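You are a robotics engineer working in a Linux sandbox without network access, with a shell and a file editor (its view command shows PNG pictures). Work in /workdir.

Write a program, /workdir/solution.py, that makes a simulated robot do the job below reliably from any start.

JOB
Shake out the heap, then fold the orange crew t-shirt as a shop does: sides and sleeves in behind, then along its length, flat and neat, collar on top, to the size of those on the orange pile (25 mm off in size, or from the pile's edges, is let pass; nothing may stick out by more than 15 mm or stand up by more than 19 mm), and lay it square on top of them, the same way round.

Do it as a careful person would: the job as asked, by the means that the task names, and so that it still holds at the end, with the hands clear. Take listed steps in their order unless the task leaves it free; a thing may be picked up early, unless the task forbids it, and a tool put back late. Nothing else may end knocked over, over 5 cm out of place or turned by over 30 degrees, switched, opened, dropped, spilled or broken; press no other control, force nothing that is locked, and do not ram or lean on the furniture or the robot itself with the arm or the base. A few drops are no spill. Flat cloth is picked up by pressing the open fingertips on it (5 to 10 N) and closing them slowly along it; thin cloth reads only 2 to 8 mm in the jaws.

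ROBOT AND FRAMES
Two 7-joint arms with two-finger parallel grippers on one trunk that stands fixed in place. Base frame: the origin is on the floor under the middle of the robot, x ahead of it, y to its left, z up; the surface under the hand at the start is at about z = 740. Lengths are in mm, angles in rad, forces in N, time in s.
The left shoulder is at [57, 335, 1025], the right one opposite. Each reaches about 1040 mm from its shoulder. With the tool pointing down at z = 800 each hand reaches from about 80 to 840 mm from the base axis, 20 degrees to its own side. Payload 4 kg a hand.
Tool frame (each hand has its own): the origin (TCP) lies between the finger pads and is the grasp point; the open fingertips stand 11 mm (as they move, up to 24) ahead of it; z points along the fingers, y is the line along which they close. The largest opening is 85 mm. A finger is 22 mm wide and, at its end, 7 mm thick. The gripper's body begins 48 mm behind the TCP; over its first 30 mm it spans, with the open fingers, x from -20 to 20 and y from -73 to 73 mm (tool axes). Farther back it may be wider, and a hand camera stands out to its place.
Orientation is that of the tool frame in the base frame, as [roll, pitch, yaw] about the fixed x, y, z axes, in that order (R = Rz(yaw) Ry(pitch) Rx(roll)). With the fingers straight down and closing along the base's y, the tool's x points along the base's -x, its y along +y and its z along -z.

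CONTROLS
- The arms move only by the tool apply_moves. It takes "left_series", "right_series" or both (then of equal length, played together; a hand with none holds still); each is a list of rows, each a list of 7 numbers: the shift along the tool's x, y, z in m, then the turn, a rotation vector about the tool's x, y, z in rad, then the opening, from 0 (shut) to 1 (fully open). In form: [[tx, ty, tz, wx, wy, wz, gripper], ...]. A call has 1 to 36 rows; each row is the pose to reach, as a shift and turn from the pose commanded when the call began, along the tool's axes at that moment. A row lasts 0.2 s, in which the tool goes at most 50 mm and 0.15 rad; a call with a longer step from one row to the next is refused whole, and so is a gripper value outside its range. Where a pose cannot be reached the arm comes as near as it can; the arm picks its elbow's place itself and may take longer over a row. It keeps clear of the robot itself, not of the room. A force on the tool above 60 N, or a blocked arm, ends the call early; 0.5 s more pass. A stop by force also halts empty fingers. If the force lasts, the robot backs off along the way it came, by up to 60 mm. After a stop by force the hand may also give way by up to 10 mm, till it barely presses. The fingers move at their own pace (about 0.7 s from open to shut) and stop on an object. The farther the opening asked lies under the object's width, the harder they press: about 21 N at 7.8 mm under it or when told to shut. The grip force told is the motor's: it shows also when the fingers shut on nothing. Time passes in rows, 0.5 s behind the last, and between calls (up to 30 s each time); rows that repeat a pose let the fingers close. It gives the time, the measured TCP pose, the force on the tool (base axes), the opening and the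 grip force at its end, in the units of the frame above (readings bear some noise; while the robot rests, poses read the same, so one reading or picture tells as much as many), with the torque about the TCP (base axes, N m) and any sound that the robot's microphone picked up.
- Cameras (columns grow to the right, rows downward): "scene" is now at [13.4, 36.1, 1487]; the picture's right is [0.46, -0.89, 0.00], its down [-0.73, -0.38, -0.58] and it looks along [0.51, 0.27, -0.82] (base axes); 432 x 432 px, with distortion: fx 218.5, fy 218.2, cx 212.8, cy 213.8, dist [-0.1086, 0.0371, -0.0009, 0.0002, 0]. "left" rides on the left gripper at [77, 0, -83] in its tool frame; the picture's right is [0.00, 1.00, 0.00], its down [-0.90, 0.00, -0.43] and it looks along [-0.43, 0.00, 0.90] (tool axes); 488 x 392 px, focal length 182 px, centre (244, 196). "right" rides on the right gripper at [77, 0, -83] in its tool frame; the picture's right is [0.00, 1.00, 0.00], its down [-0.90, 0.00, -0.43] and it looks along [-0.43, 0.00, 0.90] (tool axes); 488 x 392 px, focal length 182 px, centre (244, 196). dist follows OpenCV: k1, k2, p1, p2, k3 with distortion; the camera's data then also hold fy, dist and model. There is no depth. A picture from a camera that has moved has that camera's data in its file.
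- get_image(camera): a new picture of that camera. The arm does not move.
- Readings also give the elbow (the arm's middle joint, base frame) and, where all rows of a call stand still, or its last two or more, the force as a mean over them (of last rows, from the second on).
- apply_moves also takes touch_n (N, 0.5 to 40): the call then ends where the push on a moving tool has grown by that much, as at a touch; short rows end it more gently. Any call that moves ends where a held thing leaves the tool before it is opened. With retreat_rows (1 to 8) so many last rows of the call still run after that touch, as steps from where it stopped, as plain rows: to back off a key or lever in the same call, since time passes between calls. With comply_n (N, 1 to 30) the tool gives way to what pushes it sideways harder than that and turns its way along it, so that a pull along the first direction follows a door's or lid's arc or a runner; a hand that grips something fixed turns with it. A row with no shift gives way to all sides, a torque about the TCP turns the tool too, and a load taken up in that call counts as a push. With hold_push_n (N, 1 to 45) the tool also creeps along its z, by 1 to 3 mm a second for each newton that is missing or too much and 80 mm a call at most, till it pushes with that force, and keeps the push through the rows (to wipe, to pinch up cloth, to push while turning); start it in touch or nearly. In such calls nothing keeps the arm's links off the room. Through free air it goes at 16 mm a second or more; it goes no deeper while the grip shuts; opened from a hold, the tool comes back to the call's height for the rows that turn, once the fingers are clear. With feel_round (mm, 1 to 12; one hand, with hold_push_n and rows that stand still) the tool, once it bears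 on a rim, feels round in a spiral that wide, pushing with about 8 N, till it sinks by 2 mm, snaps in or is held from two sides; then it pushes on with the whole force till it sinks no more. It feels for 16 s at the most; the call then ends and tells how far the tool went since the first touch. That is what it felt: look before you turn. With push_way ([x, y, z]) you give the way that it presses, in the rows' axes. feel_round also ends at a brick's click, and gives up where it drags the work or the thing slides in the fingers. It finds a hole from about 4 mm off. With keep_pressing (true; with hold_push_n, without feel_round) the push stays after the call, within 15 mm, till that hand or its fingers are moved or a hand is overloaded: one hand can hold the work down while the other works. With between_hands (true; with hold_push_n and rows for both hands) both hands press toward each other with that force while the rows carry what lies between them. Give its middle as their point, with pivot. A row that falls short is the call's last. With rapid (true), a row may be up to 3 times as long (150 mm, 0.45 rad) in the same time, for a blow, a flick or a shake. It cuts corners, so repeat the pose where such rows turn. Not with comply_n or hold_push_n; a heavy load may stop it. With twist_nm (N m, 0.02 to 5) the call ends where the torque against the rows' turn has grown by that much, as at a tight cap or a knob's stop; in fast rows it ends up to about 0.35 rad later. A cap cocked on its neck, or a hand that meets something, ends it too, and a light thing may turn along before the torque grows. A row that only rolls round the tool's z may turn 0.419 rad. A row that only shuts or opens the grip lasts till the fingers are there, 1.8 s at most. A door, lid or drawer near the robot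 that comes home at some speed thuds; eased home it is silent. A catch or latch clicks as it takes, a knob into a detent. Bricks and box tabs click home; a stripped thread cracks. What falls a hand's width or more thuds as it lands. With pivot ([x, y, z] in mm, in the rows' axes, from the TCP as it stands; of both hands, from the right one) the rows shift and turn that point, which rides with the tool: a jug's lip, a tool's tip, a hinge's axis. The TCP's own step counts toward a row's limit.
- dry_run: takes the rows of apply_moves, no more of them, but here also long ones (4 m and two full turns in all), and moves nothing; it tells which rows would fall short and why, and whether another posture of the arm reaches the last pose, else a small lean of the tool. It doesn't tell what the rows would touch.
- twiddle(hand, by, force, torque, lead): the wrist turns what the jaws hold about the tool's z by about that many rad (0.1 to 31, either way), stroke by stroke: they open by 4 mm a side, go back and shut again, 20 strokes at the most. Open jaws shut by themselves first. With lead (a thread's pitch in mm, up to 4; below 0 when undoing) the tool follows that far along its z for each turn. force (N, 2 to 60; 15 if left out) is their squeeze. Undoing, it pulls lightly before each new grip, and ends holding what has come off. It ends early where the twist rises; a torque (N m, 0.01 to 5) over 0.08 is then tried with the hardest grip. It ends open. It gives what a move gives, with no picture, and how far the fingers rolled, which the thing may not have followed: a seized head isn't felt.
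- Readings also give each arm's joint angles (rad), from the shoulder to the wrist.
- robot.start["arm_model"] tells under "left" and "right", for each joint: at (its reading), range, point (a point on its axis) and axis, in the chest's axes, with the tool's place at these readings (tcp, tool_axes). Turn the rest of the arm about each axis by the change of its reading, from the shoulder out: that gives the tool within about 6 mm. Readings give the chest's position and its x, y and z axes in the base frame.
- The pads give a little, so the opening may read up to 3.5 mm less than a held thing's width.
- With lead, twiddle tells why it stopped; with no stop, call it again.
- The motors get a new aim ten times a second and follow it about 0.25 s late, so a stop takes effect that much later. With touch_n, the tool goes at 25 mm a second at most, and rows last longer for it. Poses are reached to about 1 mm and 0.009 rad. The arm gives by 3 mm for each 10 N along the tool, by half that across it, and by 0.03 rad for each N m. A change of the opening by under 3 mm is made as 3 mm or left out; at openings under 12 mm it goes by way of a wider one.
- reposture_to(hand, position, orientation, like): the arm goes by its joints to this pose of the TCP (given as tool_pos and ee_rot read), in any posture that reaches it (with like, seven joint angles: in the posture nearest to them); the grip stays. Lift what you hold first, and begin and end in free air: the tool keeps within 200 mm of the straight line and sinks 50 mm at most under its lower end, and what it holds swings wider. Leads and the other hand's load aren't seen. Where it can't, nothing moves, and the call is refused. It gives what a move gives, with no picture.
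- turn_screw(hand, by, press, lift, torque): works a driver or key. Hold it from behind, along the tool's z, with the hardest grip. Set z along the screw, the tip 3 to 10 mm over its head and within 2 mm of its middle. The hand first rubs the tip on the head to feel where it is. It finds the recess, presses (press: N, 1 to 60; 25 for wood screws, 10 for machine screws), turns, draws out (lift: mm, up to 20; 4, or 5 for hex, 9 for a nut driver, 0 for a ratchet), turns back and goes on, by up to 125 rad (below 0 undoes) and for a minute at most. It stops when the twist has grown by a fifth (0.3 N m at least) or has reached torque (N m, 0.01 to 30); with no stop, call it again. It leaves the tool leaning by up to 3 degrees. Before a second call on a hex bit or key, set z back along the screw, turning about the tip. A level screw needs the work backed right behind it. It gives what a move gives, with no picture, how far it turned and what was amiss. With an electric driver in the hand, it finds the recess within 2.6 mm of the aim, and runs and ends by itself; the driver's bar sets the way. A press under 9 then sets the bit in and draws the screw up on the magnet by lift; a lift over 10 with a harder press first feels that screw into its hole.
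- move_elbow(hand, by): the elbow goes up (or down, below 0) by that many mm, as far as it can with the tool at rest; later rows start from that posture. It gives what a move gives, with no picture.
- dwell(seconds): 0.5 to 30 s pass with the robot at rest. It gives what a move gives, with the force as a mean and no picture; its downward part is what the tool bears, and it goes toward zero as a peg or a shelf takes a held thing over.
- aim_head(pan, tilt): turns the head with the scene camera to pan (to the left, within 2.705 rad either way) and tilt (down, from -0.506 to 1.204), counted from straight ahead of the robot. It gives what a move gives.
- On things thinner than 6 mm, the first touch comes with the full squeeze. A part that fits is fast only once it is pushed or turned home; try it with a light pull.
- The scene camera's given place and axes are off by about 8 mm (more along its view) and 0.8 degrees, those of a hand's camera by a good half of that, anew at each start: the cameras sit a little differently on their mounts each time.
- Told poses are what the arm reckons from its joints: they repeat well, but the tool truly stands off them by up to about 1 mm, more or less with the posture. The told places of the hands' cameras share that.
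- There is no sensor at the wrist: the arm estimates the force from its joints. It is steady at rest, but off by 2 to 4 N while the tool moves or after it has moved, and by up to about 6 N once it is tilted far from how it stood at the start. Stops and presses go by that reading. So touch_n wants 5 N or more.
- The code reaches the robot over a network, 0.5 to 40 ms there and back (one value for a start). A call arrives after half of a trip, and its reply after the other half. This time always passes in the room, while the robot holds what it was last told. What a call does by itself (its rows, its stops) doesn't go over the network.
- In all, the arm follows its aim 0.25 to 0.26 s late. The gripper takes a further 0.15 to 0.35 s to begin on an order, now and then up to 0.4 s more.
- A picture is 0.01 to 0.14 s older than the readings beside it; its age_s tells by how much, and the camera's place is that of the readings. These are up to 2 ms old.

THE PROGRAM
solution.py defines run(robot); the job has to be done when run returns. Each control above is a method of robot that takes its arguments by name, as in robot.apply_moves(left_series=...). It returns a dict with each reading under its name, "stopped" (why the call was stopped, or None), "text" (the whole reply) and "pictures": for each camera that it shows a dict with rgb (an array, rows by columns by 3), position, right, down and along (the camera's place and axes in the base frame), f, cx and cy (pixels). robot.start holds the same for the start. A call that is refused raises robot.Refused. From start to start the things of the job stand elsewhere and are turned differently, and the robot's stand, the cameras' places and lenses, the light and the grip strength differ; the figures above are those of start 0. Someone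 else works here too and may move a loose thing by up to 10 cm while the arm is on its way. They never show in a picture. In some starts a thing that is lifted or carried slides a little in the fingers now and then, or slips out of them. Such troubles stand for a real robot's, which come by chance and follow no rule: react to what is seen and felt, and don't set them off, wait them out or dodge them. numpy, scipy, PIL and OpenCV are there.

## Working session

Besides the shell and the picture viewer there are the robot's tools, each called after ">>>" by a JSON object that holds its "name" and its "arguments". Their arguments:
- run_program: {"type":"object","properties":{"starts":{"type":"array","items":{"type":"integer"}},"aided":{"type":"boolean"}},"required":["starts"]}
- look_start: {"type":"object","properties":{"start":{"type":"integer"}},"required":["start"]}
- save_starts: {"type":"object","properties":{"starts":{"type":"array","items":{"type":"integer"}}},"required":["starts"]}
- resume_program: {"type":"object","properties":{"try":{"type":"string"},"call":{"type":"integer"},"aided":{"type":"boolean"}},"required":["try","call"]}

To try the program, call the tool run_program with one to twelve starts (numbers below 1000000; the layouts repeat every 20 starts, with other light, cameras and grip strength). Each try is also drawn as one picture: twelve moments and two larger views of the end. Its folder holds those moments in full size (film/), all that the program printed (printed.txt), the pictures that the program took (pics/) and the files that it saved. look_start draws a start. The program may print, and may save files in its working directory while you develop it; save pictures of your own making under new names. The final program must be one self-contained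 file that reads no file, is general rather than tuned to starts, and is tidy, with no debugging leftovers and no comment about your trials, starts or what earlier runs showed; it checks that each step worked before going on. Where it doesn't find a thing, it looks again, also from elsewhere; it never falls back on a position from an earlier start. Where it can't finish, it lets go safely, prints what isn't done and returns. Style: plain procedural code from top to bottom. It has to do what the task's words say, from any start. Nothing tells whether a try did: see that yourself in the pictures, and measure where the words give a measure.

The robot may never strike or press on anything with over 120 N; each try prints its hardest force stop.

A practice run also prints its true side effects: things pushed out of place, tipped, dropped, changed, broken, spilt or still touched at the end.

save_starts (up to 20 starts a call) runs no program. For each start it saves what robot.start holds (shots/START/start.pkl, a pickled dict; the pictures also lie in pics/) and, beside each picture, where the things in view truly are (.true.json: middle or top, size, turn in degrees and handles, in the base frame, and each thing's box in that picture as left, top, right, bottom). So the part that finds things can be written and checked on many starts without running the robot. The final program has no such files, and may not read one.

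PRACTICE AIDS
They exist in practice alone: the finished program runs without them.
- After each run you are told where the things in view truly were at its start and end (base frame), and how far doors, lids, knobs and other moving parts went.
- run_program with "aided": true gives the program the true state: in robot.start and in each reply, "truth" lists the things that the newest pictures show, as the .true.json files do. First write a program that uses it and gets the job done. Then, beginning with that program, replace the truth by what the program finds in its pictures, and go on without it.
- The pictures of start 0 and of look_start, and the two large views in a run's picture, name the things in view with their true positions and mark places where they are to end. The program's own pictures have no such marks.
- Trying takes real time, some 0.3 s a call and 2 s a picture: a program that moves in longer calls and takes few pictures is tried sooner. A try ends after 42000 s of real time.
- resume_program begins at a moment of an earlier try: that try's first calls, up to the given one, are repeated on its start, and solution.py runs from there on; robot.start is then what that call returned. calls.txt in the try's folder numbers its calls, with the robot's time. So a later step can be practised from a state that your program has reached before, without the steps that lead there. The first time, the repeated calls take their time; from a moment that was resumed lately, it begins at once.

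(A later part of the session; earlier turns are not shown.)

View /workdir/runs/012_start146/film.png

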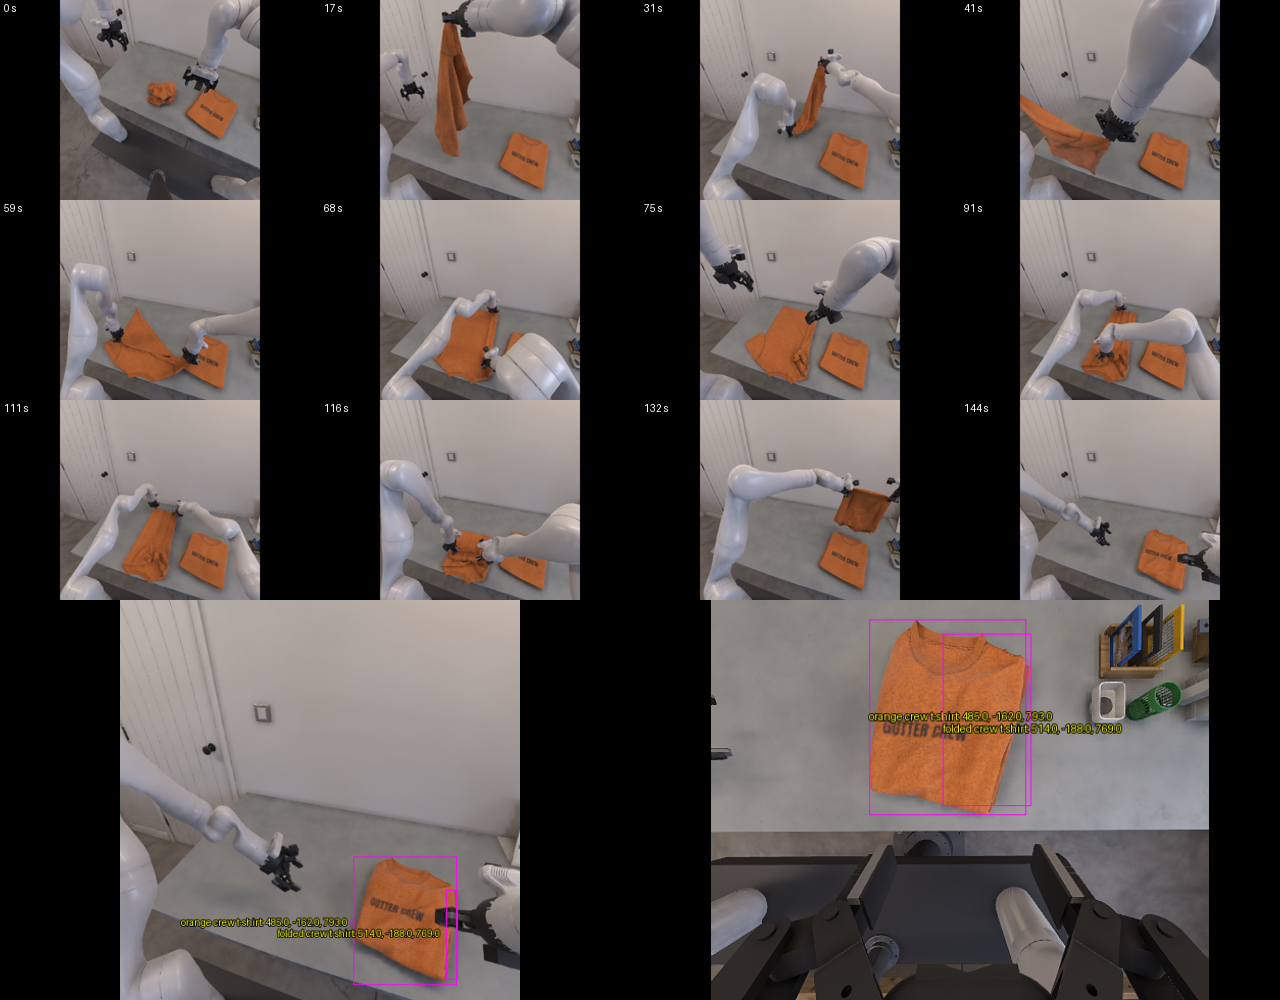

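```bash
cd /workdir; wc -l src/*.py; cat src/a_head.py src/b_motion.py
```

```text
  124 src/a_head.py
  113 src/b_motion.py
  172 src/c_vision.py
  122 src/d_fit.py
  236 src/e_steps.py
  152 src/f_fold.py
   81 src/g_run.py
   74 src/z_dev.py
 1074 total
"""Shake out the heaped t-shirt, fold it as a shop does and lay it on the pile."""

import cv2
import numpy as np
from scipy.ndimage import gaussian_filter1d
from scipy.spatial import cKDTree
from scipy.spatial.transform import Rotation

HANDS = ("left", "right")
OTHER = {"left": "right", "right": "left"}
SIDE = {"left": 1.0, "right": -1.0}
SHOULDER = {"left": np.array([57.0, 335.0, 1025.0]), "right": np.array([57.0, -335.0, 1025.0])}
HAND_LENGTH = 310.0  # from the wrist to the tool's origin
CAMERA_ON_HAND = np.array([77.0, 0.0, -83.0])
JAWS = 85.0
TABLE = 740.0
TABLE_EDGE = 245.0
UP = np.array([0.0, 0.0, 1.0])

state = {}  # the robot, its last reply, each hand's commanded pose, and the pile


class Setback(Exception):
    """A step did not work, so that the shirt has to be looked at afresh."""


# ---------------------------------------------------------------- geometry

def unit(vector):
    vector = np.asarray(vector, float)
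    return vector / max(np.linalg.norm(vector), 1e-9)


def heading(angle):
    return np.array([np.cos(angle), np.sin(angle)])


def angle_of(vector):
    return float(np.arctan2(vector[1], vector[0]))


def wrapped(angle):
    return (angle + np.pi) % (2 * np.pi) - np.pi


def distance(a, b):
    return float(np.linalg.norm(np.subtract(a, b)))


def at_height(spots, z):
    spots = np.asarray(spots, float)[..., :2]
    return np.concatenate([spots, np.full(spots.shape[:-1] + (1,), z)], -1)


def turned(points, angle):
    c, s = np.cos(angle), np.sin(angle)
    return np.asarray(points, float) @ np.array([[c, s], [-s, c]])


def placed(frame, points):
    """Table places of points given in a flat frame."""
    return turned(points, frame["angle"]) + frame["origin"]


def mirrored(point, line):
    along = unit(line[1] - line[0])
    return 2 * (line[0] + (point - line[0]) @ along * along) - point


def unplaced(frame, points):
    return turned(np.asarray(points, float) - frame["origin"], -frame["angle"])


def rotation(vector):
    return Rotation.from_rotvec(vector).as_matrix()


def turn_between(first, second):
    return Rotation.from_matrix(first.T @ second).as_rotvec()


def azimuth(hand, point):
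    return angle_of(np.asarray(point[:2]) - SHOULDER[hand][:2])


def pointing(yaw, lean=0.0, toward=None):
    """Fingers down with the tool's x at yaw, then leant toward a bearing (by default the yaw)."""
    toward = yaw if toward is None else toward
    upright = rotation(yaw * UP) @ np.diag([1.0, -1.0, -1.0])
    return rotation(lean * np.array([np.sin(toward), -np.cos(toward), 0.0])) @ upright


def wrist_span(hand, point, axes):
    return distance(point - HAND_LENGTH * axes[:, 2], SHOULDER[hand])


def in_air(hand, point, yaw=None):
    """A pose in free air, leaning away from the shoulder as far as the reach asks."""
    point, away = np.asarray(point, float), azimuth(hand, point)
    choices = [pointing(away if yaw is None else yaw, lean, away) for lean in np.arange(0, 1.56, 0.03)]
    return {"at": point, "axes": min(choices, key=lambda axes: max(wrist_span(hand, point, axes), 630.0))}


def tips_ahead(width):
    """How far the fingertips stand ahead of the tool's origin at an opening."""
    return 11 + 55 * (np.sqrt(1 - (0.652 - (JAWS - width) / 114) ** 2) - 0.758)


def table_axes(hand, spot, yaw=None, least=0.0):
    """An orientation with both fingertips level that reaches the spot, its yaw near the one asked."""
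    away = azimuth(hand, spot)
    off = 0.0 if yaw is None else wrapped(2 * (yaw - away)) / 2
    choices = [pointing(away + share * off, lean) for share in np.linspace(1, 0, 11) for lean in np.arange(least, 1.07, 0.02)]
    return min(choices, key=lambda axes: max(wrist_span(hand, tips_on(spot, TABLE, axes)["at"], axes), 712.0))


def within_reach(hand, spots, reach=975.0):
    spots = np.asarray(spots)
    return (np.linalg.norm(spots - SHOULDER[hand][:2], axis=-1) < reach) & (spots[..., 0] > TABLE_EDGE + 5)


def tips_on(spot, z, axes, width=5.0):
    """The pose in which the lowest edge of the fingertips is at height z over the spot."""
    return {"at": at_height(spot, z + 11 * abs(axes[2, 0])) - tips_ahead(width) * axes[:, 2], "axes": axes}


# ---------------------------------------------------------------- motion

def measured(hand):
    reply = state["reply"]
    return {"at": np.array(reply[hand + "_tool_pos"], float),
            "axes": Rotation.from_euler("xyz", reply[hand + "_ee_rot"]).as_matrix()}


def lag(hand, pose):
    """How far the hand is from a pose, in mm; a radian counts as 150 mm."""
    now = measured(hand)
    return max(distance(now["at"], pose["at"]), 150 * np.linalg.norm(turn_between(now["axes"], pose["axes"])))


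def note(reply):
    """Keep a reply; a hand that is not where it was sent goes on from where it is."""
    state["reply"] = reply
    for hand in HANDS:
        if lag(hand, state[hand]) > 8:
            state[hand].update(measured(hand))


def waypoints(legs, speed):
    """Cut legs into rows. A leg names, for either hand, a new place, axes or opening."""
    hands = [hand for hand in HANDS if any(hand in leg for leg in legs)]
    rows = {hand: [dict(state[hand])] for hand in hands}
    for leg in legs:
        starts = {hand: rows[hand][-1] for hand in hands}
        ends = {hand: {**starts[hand], **leg.get(hand, {})} for hand in hands}
        turns = {hand: turn_between(starts[hand]["axes"], ends[hand]["axes"]) for hand in hands}
        way = max(distance(starts[hand]["at"], ends[hand]["at"]) for hand in hands)
        turn = max(np.linalg.norm(turns[hand]) for hand in hands)
        count = int(np.ceil(max(leg.get("rows", 1), way / (0.2 * leg.get("speed", speed)), turn / 0.3)))
        for hand in hands:
            start, end = starts[hand], ends[hand]
            rows[hand] += [{"at": start["at"] + share * (end["at"] - start["at"]),
                            "axes": start["axes"] @ rotation(share * turns[hand]),
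                            "open": start["open"] + share * (end["open"] - start["open"])}
                           for share in np.arange(1, count + 1) / count]
    return {hand: rows[hand][1:] for hand in hands}


def play(rows, **options):
    """Send one call's rows."""
    series = {}
    for hand, poses in rows.items():
        at, axes = state[hand]["at"], state[hand]["axes"]
        series[hand + "_series"] = [[*(axes.T @ (pose["at"] - at) / 1000).tolist(),
                                     *turn_between(axes, pose["axes"]).tolist(),
                                     float(np.clip(pose["open"] / JAWS, 0, 1))] for pose in poses]
    try:
        reply = state["robot"].apply_moves(**series, **options)
    except state["robot"].Refused as refusal:
        raise Setback("a move was refused: %s" % refusal)
    for hand, poses in rows.items():
        state[hand] = dict(poses[-1])
    note(reply)
    trace(rows, reply)  # DEV
    if reply["stopped"] or not options.get("rapid"):
        for hand in rows:
            state[hand].update(measured(hand))
    if reply["stopped"] and "touch_n" not in options:
        raise Setback("a move was stopped: %s" % reply["stopped"])


def move(*legs, speed=450.0):
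    """Run legs without a halt, and make sure that the hands arrive."""
    rows = waypoints(legs, speed)
    goals = {hand: poses[-1] for hand, poses in rows.items()}
    for first in range(0, len(next(iter(rows.values()))), 36):
        play({hand: poses[first:first + 36] for hand, poses in rows.items()}, rapid=True)
    if max(lag(hand, goals[hand]) for hand in goals) > 10:
        play({hand: poses[:36] for hand, poses in waypoints([goals, {}], 250.0).items()}, rapid=True)
    if max(lag(hand, goals[hand]) for hand in goals) > 40:
        raise Setback("a hand could not get to its place")


def repose(hand, pose):
    """Take the arm to a pose by its joints, with the elbow up and the wrist untwisted."""
    easy = [-SIDE[hand] * azimuth(hand, pose["at"]), 0.3, 0.0, 1.3, 0.0, 1.1, 0.0]
    try:
        note(state["robot"].reposture_to(hand=hand, position=pose["at"].tolist(), like=easy,
                                         orientation=Rotation.from_matrix(pose["axes"]).as_euler("xyz").tolist()))
    except state["robot"].Refused as refusal:  # DEV
        log("REFUSED", refusal)  # DEV
    except state["robot"].Refused:
        pass
    state[hand].update(measured(hand))
    log("repose", hand, state["reply"][hand + "_joint angles"], state[hand]["at"])  # DEV


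def untwist(hand):
    """Bring back an arm that has wound itself toward the end of a joint's range."""
    joints = state["reply"][hand + "_joint angles"]
    if abs(joints[2]) > 1.3 or abs(joints[4]) > 1.7:
        repose(hand, state[hand])


def shifted(hands, shift):
    return {hand: {"at": state[hand]["at"] + shift} for hand in hands}


def holds(hand):
    return state[hand]["open"] == 0 and state["reply"][hand + "_gripper_width"] > 1.0


def carry(hands, *legs, speed=450.0):
    """Move, and make sure that these hands still hold the cloth."""
    move(*legs, speed=speed)
    if not all(holds(hand) for hand in hands):
        raise Setback("the cloth slipped from the fingers")
```

```bash
cd /workdir; cat src/e_steps.py
```

```text
# ---------------------------------------------------------------- handling cloth

LAYER = 2.0
PARKED = {"left": (480, 660, 1150), "right": (420, -340, 1200)}


def camera_over(hand, spot, z, yaw=None, lean=0.42):
    """The pose, with open jaws, that puts the hand's camera at a height over a spot."""
    axes = pointing(azimuth(hand, spot) if yaw is None else yaw, lean)
    return {"at": at_height(spot, z) - axes @ CAMERA_ON_HAND, "axes": axes, "open": JAWS}


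def look():
    """Take the empty hands up, and find the shirt with their cameras."""
    poses = {"left": camera_over("left", (400, 380), 1400, 0.0, 0.36), "right": camera_over("right", (400, 60), 1300, 0.7)}
    poses = {hand: poses[hand] for hand in HANDS if not holds(hand)}
    move(poses, {}, speed=650.0)
    pictures = [snap(hand) for hand in poses]
    shirt = {**shirt_in(pictures), "picture": pictures[0]}
    if shirt["area"] > 190000:
        adjust_head_camera(shirt)
    for hand in poses:
        untwist(hand)
    return shirt


def pressing(hand, spot, level, axes, width, force):
    """The pose in which fingertips that have just been set down at a level press with about a force."""
    excess = state["reply"][hand + "_wrist_force"][2] - force
    return tips_on(spot, max(level + np.clip(excess / 3.3, -3.0, 10.0), TABLE + 1.0) - 1.0, axes, width)


def press_and_shut(spots, axes, width, layers, force):
    """Set the open fingertips on the cloth, close them along it and lift a little."""
    level = TABLE + LAYER * layers - 2.5
    above = {hand: {**tips_on(spots[hand], level + 70, axes[hand], width), "open": width} for hand in spots}
    above.update({hand: in_air(hand, PARKED[hand]) for hand in HANDS if hand not in spots and not holds(hand)})
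    move(above, {}, {**{hand: tips_on(spots[hand], level, axes[hand], width) for hand in spots}, "speed": 200.0}, speed=650.0)
    down = {hand: {**pressing(hand, spots[hand], level, axes[hand], width / 2, force), "open": 0.6 * width} for hand in spots}
    lifted = {hand: {"at": down[hand]["at"] + 25 * UP} for hand in spots}
    move(down, {hand: {"open": 0.0} for hand in spots}, lifted)


def pinch(spots, axes, inward, width, layers=2, force=8.0, tilt=0.0, thick=1.0):
    """Pinch the cloth at a spot for each hand; a hand that gets too little tries again farther in.

    With a tilt, the outer finger stands lower than the inner one, and scoops up the edge.
    """
    closing = {hand: axes[hand][:, 1] * np.sign(axes[hand][:2, 1] @ (inward - spots[hand])) for hand in spots}
    axes = {hand: rotation(tilt * np.cross(closing[hand], UP)) @ axes[hand] for hand in spots}
    for deeper in (0, 8, 16):
        wanting = [hand for hand in spots if not holds(hand) or state["reply"][hand + "_gripper_width"] < thick]
        if not wanting:
            break
        if any(holds(hand) for hand in wanting):
            spread_out(wanting, TABLE + LAYER * layers, width)
        again = {hand: spots[hand] + deeper * unit(inward - spots[hand]) for hand in wanting}
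        log("pinch", again, width + 1.5 * deeper)  # DEV
        press_and_shut(again, axes, min(width + 1.5 * deeper, JAWS), layers, force + deeper / 6)
    if not all(holds(hand) for hand in spots):
        let_go(list(spots))
        raise Setback("the fingers closed on nothing")


def let_go(hands, away=(0.0, 0.0), width=40.0):
    """Open the jaws where they are, and take them up clear of the cloth."""
    move({hand: {"open": width} for hand in hands}, shifted(hands, at_height(away, 4)), shifted(hands, at_height(away, 100)), speed=300.0)


def spread_out(hands, level, width=52.0):
    """Let go by opening the fingertips while they press, which draws the pinched cloth flat again."""
    spots = {hand: fingertips(hand)[:2] for hand in hands}
    move({hand: tips_on(spots[hand], level, state[hand]["axes"]) for hand in hands}, speed=150.0)
    down = {hand: pressing(hand, spots[hand], level, state[hand]["axes"], width / 2, 6.0) for hand in hands}
    move(down, {hand: {"open": width} for hand in hands}, {hand: {"at": down[hand]["at"] + 100 * UP} for hand in hands}, speed=300.0)


def shake(hands, times):
    carry(hands, *[shifted(hands, -110 * UP), shifted(hands, 0 * UP)] * times, {"rows": 2}, speed=600.0)


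def abreast(middle, z, span, bearing):
    """Both hands in the air, span apart, across a bearing."""
    poses = {hand: in_air(hand, at_height(middle + SIDE[hand] * span / 2 * heading(bearing + np.pi / 2), z + 20), bearing + state["yaws"][hand])
             for hand in HANDS}
    return {hand: {**pose, "at": pose["at"] - 20 * UP - tips_ahead(5) * pose["axes"][:, 2]} for hand, pose in poses.items()}


def fingertips(hand):
    return state[hand]["at"] + tips_ahead(5) * state[hand]["axes"][:, 2]


def hands_apart():
    return distance(fingertips("left"), fingertips("right"))


# ---------------------------------------------------------------- shaking out

HANGING_HEIGHT = 1545.0
# For each hand: where it lets the shirt hang, the way it then draws it, and where the other hand waits.
DRAWING = {"left": ((590, 100), 1.6, (480, -260)), "right": ((450, 255), -0.42, (520, 640))}


def take_lowest_point(hand):
    """Hang and shake the shirt from one hand, trail it onto the table, and pinch its end with the other.

    Gives the length of cloth between the hands.
    """
    other = OTHER[hand]
    spot, bearing, aside = DRAWING[hand]
    spot, way = np.array(spot, float), heading(bearing)
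    legs = [shifted([hand], 80 * UP), {hand: in_air(hand, at_height(spot, 1150)), other: in_air(other, at_height(aside, 1080))}]
    if holds(other):
        legs += [{other: {"open": JAWS}}]
    carry([hand], *legs, {hand: in_air(hand, at_height(spot, HANGING_HEIGHT))}, speed=600.0)
    for arm in HANDS:
        untwist(arm)
    shake([hand], 2)
    picture = snap("scene")
    across = heading(angle_of(spot - picture["position"][:2]) + np.pi / 2)
    length = np.clip(HANGING_HEIGHT - hanging_in(picture, state[hand]["at"], across)["outline"][:, 1].min(), 380, 740)
    log("hang", hand, length)  # DEV
    for again in (False, True):
        trail = [{hand: in_air(hand, at_height(spot + gone * way, TABLE + length - sunk))} for gone, sunk in ((50, 5), (200, 80), (420, 175))]
        trail[-1][other] = camera_over(other, spot + 185 * way - 110 * heading(azimuth(other, spot)), 1140)
        back = [{other: in_air(other, at_height(aside, 1080))}, {hand: in_air(hand, at_height(spot, TABLE + length + 150)), "rows": 7}]
        carry([hand], *back * again, *trail, {}, speed=400.0)
        tip = tip_of(shirt_in([snap(other)])["outline"], -way, 18)
        trailing = distance(tip, fingertips(hand)[:2])
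        length = fingertips(hand)[2] - TABLE + 0.65 * trailing
        log("trail", trailing, length)  # DEV
        if trailing > 130:
            break
        length -= 70
    if not within_reach(other, tip) or trailing < 100:
        raise Setback("the end of the shirt is out of reach")
    axes = table_axes(other, tip, bearing)
    if other == "left":  # turned about, so that its wrist has room to turn with the shirt later
        move({other: {"axes": pointing(1.2)}}, speed=650.0)
        axes = table_axes(other, tip, bearing - 0.25) @ rotation(np.pi * UP)
    state["yaws"][other] = np.pi / 2 if other == "left" else 0.0
    pinch({other: tip}, {other: axes}, tip + 100 * way, 50.0)
    return length


def raise_between(slack, taut):
    """Lift the shirt between both hands, stretch it from a slack span till it pulls, and shake it.

    Gives the span, and how far the shirt hangs down.
    """
    middle, z = np.array([540.0, 340.0]), 1430.0
    carry(HANDS, shifted(HANDS, 70 * UP), abreast(middle, 1130, min(slack, hands_apart() + 100), 0.0),
          abreast(middle, z, slack, 0.0), {}, speed=550.0)
    play(waypoints([abreast(middle, z, taut, 0.0)], 50.0), touch_n=6.0)
    span = hands_apart() - 14 * bool(state["reply"]["stopped"])
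    log("span", slack, taut, span)  # DEV
    wide, low = abreast(middle, z, span, 0.0), abreast(middle, z - 110, span, 0.0)
    carry(HANDS, wide, low, wide, low, wide, {"rows": 2}, speed=600.0)
    return span, z - hanging_in(snap("scene"), at_height(middle, z), np.array([0.0, 1.0]))["outline"][:, 1].min()


def lay_down(span, depth):
    """Lower the hanging shirt till it touches and draw it out flat, turning so that its collar comes near.

    The left hand lets go; the right one holds on, just above the pile's height.
    """
    anchor, reach = np.array([376.0, 595.0]), min(depth, 430)
    course = [(-50, depth + 35, -0.2), (-35, depth - 10, -0.24), (55, depth - 40, -0.43),
              (0.5 * reach, 0.55 * depth, -0.66), (reach - 110, 125, -0.68), (reach, 62, -0.68)]
    legs = [abreast(anchor + gone * heading(bearing) - 138 * heading(bearing + np.pi / 2), TABLE + height, span, bearing)
            for gone, height, bearing in course]
    corner = legs[-1]["left"]["at"][:2] + tips_ahead(5) * legs[-1]["left"]["axes"][:2, 2]
    legs[-1]["left"] = tips_on(corner, TABLE + 25, table_axes("left", corner, state["yaws"]["left"] - 0.68))
    carry(HANDS, {**legs[0], "rows": 7}, {"rows": 2})
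    peek("lay")  # DEV
    carry(HANDS, *legs[1:-1], {**legs[-1], "speed": 250.0}, speed=350.0)
    spread_out(["left"], TABLE + 5)


def lay_from_far_ends(hand):
    """From a hold at any point, find far ends of the shirt by hanging it, and lay it out between two of them."""
    for _ in range(3):
        length = take_lowest_point(hand)
        hand = OTHER[hand]
        if length > 610:
            break
    span, depth = raise_between(min(length - 60, 650), min(length + 110, 720))
    log("depth", depth)  # DEV
    lay_down(span, np.clip(depth, 300, 620))


def take_with(hand, spot, inward):
    other = OTHER[hand]
    move({other: in_air(other, PARKED[other]), hand: in_air(hand, at_height(spot, 1000))}, speed=650.0)
    pinch({hand: spot}, {hand: table_axes(hand, spot, angle_of(spot - inward))}, inward, 50.0, layers=3)
    state["yaws"][hand] = 0.0


def take_anywhere(shirt, bearing=None):
    """Pinch the outline where it lies toward a bearing, or else where it sticks out farthest."""
    rim = np.array([point for point in shirt["outline"] if any(within_reach(hand, point) for hand in HANDS)])
    if not len(rim):
        raise Setback("the shirt is out of reach")
    rays = rim - shirt["middle"]
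    lengths = np.linalg.norm(rays, axis=1)
    best = np.argmax(lengths if bearing is None else rays @ heading(bearing) / lengths)
    spot = tip_of(rim[np.linalg.norm(rim - rim[best], axis=1) < 60], unit(rays[best]), 20)
    take_with("right" if distance(spot, SHOULDER["right"][:2]) < 880 else "left", spot, shirt["middle"])


def lies_on_diagonal(shirt, fit):
    """Whether the shirt lies flat and face down, but for one corner of the hem that is folded over its back."""
    if fit["score"] < 850 or fit["ink"] > 300 or abs(wrapped(fit["angle"] - np.pi / 2 - 0.08)) > 0.25 or not holds("right"):
        return False
    crease = edge_line(unplaced(fit, shirt["outline"]), -1, (120, 380))
    log("crease", crease, np.polyval(crease, 247), unplaced(fit, fingertips("right")[:2]))  # DEV
    return abs(np.polyval(crease, 247)) < 45 and abs(crease[0] + 1.04) < 0.25


def shake_out():
    """Open the shirt out until it lies on its diagonal; gives it and the pattern's place."""
    while True:
        held = [hand for hand in HANDS if holds(hand)]
        if held:
            lay_from_far_ends(held[0])
        shirt = look()
        fit = fit_pattern(shirt)
        log_fit(fit, shirt)  # DEV
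        if lies_on_diagonal(shirt, fit) or held and MOCK:
            return shirt, fit
        check_time()
        if not holds("right"):
            state["tries"] += 1
            take_anywhere(shirt, None if shirt["area"] < 100000 else np.pi + 0.9 * (-1) ** state["tries"])
```

```bash
cd /workdir; cat src/f_fold.py src/g_run.py
```

```text
# ---------------------------------------------------------------- folding

def arch(start, target, axes, height):
    """Poses along a low arch, from a hand's pose to a height over a target."""
    first = (start["at"] + tips_ahead(5) * start["axes"][:, 2])[:2]
    poses = []
    for phase in np.linspace(0, np.pi, 11)[1:]:
        share = (1 - np.cos(phase)) / 2
        poses.append(tips_on(first + share * (target - first), TABLE + height + 0.42 * distance(target, first) * np.sin(phase),
                             start["axes"] @ rotation(share * turn_between(start["axes"], axes))))
    return poses


def swing_over(arches):
    """Carry what the hands hold along an arch for each."""
    carry(list(arches), *[dict(zip(arches, poses)) for poses in zip(*arches.values())], {}, speed=400.0)


def fold_over(frame, ends, outward, slack, ending, layers):
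    """Carry what the hands hold over a line, draw it on till the crease lies on that line, and let go.

    The first swing stays short by each hand's slack; ending gives each hand's last yaw and least lean.
    """
    line, outward = placed(frame, ends), turned(outward, frame["angle"])
    starts = {hand: dict(state[hand]) for hand in HANDS}
    targets = {hand: mirrored(fingertips(hand)[:2], line + slack[hand] * outward) for hand in HANDS}
    way_back, first = {hand: [] for hand in HANDS}, 0
    for _ in range(4):
        arches = {hand: arch(starts[hand], targets[hand], table_axes(hand, targets[hand], *ending[hand]), LAYER * layers + 12) for hand in HANDS}
        swing_over({hand: way_back[hand] + arches[hand][first:] for hand in HANDS})
        crease = edge_near(snap("scene"), line, outward, TABLE + layers + 2)
        if crease is None:
            break
        shifts = {hand: mirrored(mirrored(targets[hand], crease), line) - targets[hand] for hand in HANDS}
        short = [-shifts[hand] @ outward for hand in HANDS]
        log("short", short)  # DEV
        if max(short) < 11 and min(short) > -16:
            break
        targets = {hand: targets[hand] + shifts[hand] * min(1, 90 / distance(shifts[hand], 0)) for hand in HANDS}
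        way_back, first = ({hand: arches[hand][-2:3:-1] for hand in HANDS}, 5) if min(short) < -16 else ({hand: [] for hand in HANDS}, -1)
    move(shifted(HANDS, -7 * UP), speed=150.0)
    let_go(HANDS, -38 * outward, 24.0)


def open_flap(shirt, fit):
    """Turn the folded corner of the hem out, so that the shirt lies open; the left hand keeps it.

    The corner is found by the hem's stitching and the shadow of the side's edge.
    """
    stitch = 208 + faint_line(shirt["picture"], fit, np.array([208, 430]), np.array([0, -150]), [1, 0], 33, [(-7, 0.5), (0, -1), (7, 0.5)])
    edge = 480 + faint_line(shirt["picture"], fit, np.array([180, 480]), np.array([-110, 0]), [0, 1], 48, [(-4, 1), (3, -1)])
    log("flap", stitch, edge)  # DEV
    spot = placed(fit, [stitch + VARIANT["flapu"], edge - 17])
    pinch({"left": spot}, {"left": table_axes("left", spot, 1.5)}, placed(fit, [0, 247]), 32.0, layers=4.5, force=6.0)
    target = placed(fit, np.array([17 - HALF_WIDTH, 17]) + VARIANT["short"] * np.array([0.7, 0.7]))
    swing_over({"left": arch(state["left"], target, table_axes("left", target), 16)})
    fit = follow(fit)
    log_fit(fit, shirt)  # DEV
    if share_met(fit, (-85, 400), (100, 700)) < 0.35:
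        raise Setback("the shirt did not open flat")
    return fit


def strip_width(up):
    """How wide the shirt is folded: a little narrower toward the hem, which is to lie hidden."""
    return state["pile"]["size"][1] + np.interp(up, [0, 600], [-30, 4])


def fold_right_side(fit):
    """Fold the side whose sleeve and corner the hands hold onto the back."""
    move(shifted(["right"], 15 * UP))
    fold_over(fit, [[-strip_width(up) / 2, up] for up in (20, 560)], [-1, 0], {"left": 38, "right": 58},
              {"left": (None, 0.0), "right": (0.9, 0.65)}, 5)


def fold_left_side(shirt, fit):
    """Fold the other side onto the back, so that the strip is as wide as the pile."""
    other = edge_line(unplaced(fit, shirt["outline"]), -1, (40, 580))
    ends = [[np.polyval(other, up) + strip_width(up), up] for up in (20, 560)]
    points = {"right": best_spot(shirt, fit, "right", [1, 0.5], 16), "left": best_spot(shirt, fit, "left", [1, -1], 16)}
    log("side", points, ends, np.polyval(other, [20, 560]))  # DEV
    if points["left"][0] - ends[0][0] < 45 or points["right"][0] - ends[1][0] < 90:
        raise Setback("a side does not lie out for folding")
    spots = {hand: placed(fit, points[hand]) for hand in HANDS}
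    pinch(spots, {hand: table_axes(hand, spots[hand], None, lean) for hand, lean in zip(HANDS, (0.58, 0.86))}, placed(fit, [0, 300]), 40.0, thick=2.6)
    fold_over(fit, ends, [1, 0], {"left": 28, "right": 50}, {"left": (None, 0.55), "right": (None, 0.25)}, 6)


def strip_in(shirt, fit):
    """The pattern's frame, set square on the folded shirt, and the outline in it."""
    local = unplaced(fit, shirt["outline"])
    low, high = local[:, 1].min(), local[:, 1].max()
    sides = np.array([edge_line(local, side, (low + 40, high - 80)) for side in (-1, 1)])
    log("strip", [[np.polyval(line, v) for v in (low, high)] for line in sides], low, high)  # DEV
    middle = sides.mean(0)
    frame = {"origin": placed(fit, [middle[1], 0]), "angle": fit["angle"] - middle[0]}
    return frame, unplaced(frame, shirt["outline"])


def fold_length(shirt, fit):
    """Fold the hem up over the back, so that the packet is as long as those on the pile; gives the strip's frame."""
    frame, local = strip_in(shirt, fit)
    crease, bearing = local[:, 1].max() - state["pile"]["size"][0], frame["angle"] - np.pi / 2
    spots = {}
    for hand in HANDS:
        up = edge_at(local, 90 * SIDE[hand], -1) + VARIANT["hemv"]
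        spots[hand] = placed(frame, [np.polyval(edge_line(local, SIDE[hand], (up + 15, up + 90)), up) - VARIANT["hemu"] * SIDE[hand], up])
    pinch(spots, {hand: table_axes(hand, spots[hand]) for hand in HANDS}, placed(frame, [0, 130]), 2 * VARIANT["hemu"] + 16.0, layers=3, tilt=0.1, thick=3.6)
    fold_over(frame, [[-125, crease], [125, crease]], [0, -1], {"left": 55, "right": 55}, {"left": (bearing - 0.3, 0.05), "right": (bearing + 0.7, 0.4)}, 10)
    return frame


def holding(middle, z, bearing, half, yaws, lean=0.0):
    """Both hands with their fingertips to either side of a point, across a bearing, and leant toward it."""
    poses = {}
    for hand in HANDS:
        tips = at_height(middle + SIDE[hand] * half * heading(bearing + np.pi / 2), z)
        turn = at_height(-0.15 * SIDE[hand] * heading(bearing) - lean * heading(bearing + np.pi / 2), 0)
        axes = rotation(turn) @ in_air(hand, tips, bearing + yaws[hand])["axes"]
        poses[hand] = {"at": tips - tips_ahead(5) * axes[:, 2], "axes": axes}
    return poses


def lift_onto_pile(shirt, fit):
    """Lift the packet by its fold, and lay it on the pile with its front up and its collar away."""
    pile = state["pile"]
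    frame, local = strip_in(shirt, fit)
    half = VARIANT["grip"]
    crease = [edge_at(local, SIDE[hand] * half, -1) for hand in HANDS]
    length = local[:, 1].max() - np.mean(crease)
    log("packet", crease, length, frame["angle"] - fit["angle"])  # DEV
    spots = {hand: placed(frame, [SIDE[hand] * half, up + 18]) for hand, up in zip(HANDS, crease)}
    start, bearing = np.mean(list(spots.values()), axis=0), frame["angle"] - np.pi / 2
    pinch(spots, {hand: table_axes(hand, spots[hand], bearing - SIDE[hand] * 1.45, 0.2) for hand in HANDS}, shirt["middle"],
          64.0, layers=VARIANT["foldl"], tilt=VARIANT["tilt"], thick=5.0)
    yaws = {hand: angle_of(state[hand]["axes"][:, 0]) - bearing for hand in HANDS}
    clear = pile["top"] + length + 20
    way = -(length - 15) * heading(bearing)
    rising = [holding(start + 0.7 * (1 - np.cos(phase)) * way, TABLE + 25 + (length - 15) * np.sin(phase), bearing, half, yaws)
              for phase in (0.4, 0.8, 1.2, 1.57)]
    far, near = length / 2 + VARIANT["beyond"], -length / 2 + 18
    carry(HANDS, *rising, holding(start + 0.5 * way, clear, bearing, half, yaws),
          holding(placed(pile, [far, 0]), clear, pile["angle"], half, yaws), {"rows": 2}, speed=350.0)
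    peek("over pile")  # DEV
    lean = VARIANT["lean"] * np.clip((placed(pile, [near, 0])[0] - 215) / 333, 0, 0.55)
    course = [(far, length - 10, 0), (far - 40, length - 40, 0), (far - 120, length - 115, 0), (near + 120, 135, 0.3), (near + 40, 60, 0.8), (near, 22, 1)]
    carry(HANDS, *[holding(placed(pile, [along, 0]), pile["top"] + height, pile["angle"], half, yaws, share * lean)
                   for along, height, share in course], {}, speed=250.0)
    peek("on pile")  # DEV
    let_go(HANDS, -60 * heading(pile["angle"]), 30.0)


# ---------------------------------------------------------------- the job

def check_time():
    if state["reply"]["clock"] > TIME_LIMIT:
        raise TimeoutError


def find_pile():
    """Find the pile with the right hand's camera, and look at it again from straight above."""
    spot = np.array([480.0, -230.0])
    for _ in range(2):
        move({"right": camera_over("right", spot, 1270, 0.0)}, {}, speed=650.0)
        found = patches(orange_at([snap("right")], at_height(GRID, TABLE + 32)), GRID, 50000)
        pile = rectangle_of(min(found, key=lambda patch: patch["middle"][1])["outline"])
        spot, last = pile["origin"] - [150, 0], spot
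        if distance(spot, last) < 70:
            break
    state["pile"] = {"origin": placed(pile, [6, 0]), "angle": pile["angle"], "size": pile["size"] + [16, 10], "top": TABLE + 39}
    log("pile", state["pile"])  # DEV


def free_hands(keep_one=False):
    """Set down what the hands hold, and open them. A single hand that holds the shirt up may keep it."""
    held = [hand for hand in HANDS if holds(hand) and state[hand]["at"][2] > TABLE + 120]
    if keep_one and len(held) == 1:
        return let_go([OTHER[held[0]]])
    try:
        if len(held) == 2:
            span = min(hands_apart(), 500)
            move(abreast(np.array([450.0, 330.0]), 1100, span, 0.0), abreast(np.array([700.0, 330.0]), TABLE + 110, span, 0.0))
        elif held:
            hand, other = held[0], OTHER[held[0]]
            move(shifted([other], 60 * UP), {other: in_air(other, at_height(DRAWING[hand][2], 1080)), hand: in_air(hand, [480, 280, 1300])},
                 {hand: in_air(hand, [620, 280, TABLE + 130])})
    except Setback:
        pass
    let_go(HANDS)


def begin(robot):
    state.update(robot=robot, reply=robot.start, tries=0, head={}, yaws={"left": 0.0, "right": 0.0})
    for hand in HANDS:
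        state[hand] = {**measured(hand), "open": JAWS}
    unwound = {hand: azimuth(hand, state[hand]["at"]) - SIDE[hand] * robot.start[hand + "_joint angles"][6] / 2 for hand in HANDS}
    move({hand: {"at": state[hand]["at"] + 60 * UP, "axes": pointing(unwound[hand])} for hand in HANDS},
         {"left": camera_over("left", (560, 480), 1250), "right": camera_over("right", (480, -230), 1270, 0.0)}, speed=650.0)
    note(robot.aim_head(pan=0.3, tilt=0.6))
    find_pile()


def fold_and_lay(fit):
    state["folding"] = True  # DEV
    fold_right_side(fit)
    shirt = look()
    fit = settle(fit, *resample(shirt["outline"], 4))
    log_fit(fit, shirt)  # DEV
    fold_left_side(shirt, fit)
    frame = fold_length(look(), fit)
    lift_onto_pile(look(), frame)
    finale()  # DEV


def run(robot):
    begin(robot)
    setbacks = 0
    while True:
        try:
            if setbacks:
                free_hands(keep_one=setbacks % 2 == 1)
            fold_and_lay(open_flap(*shake_out()))
            return
        except Setback as setback:
            log("SETBACK", setback)  # DEV
            setbacks += 1
            if setbacks > 12 or state.get('folding'):
                return
        except TimeoutError:
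            print("out of time")
            return
```

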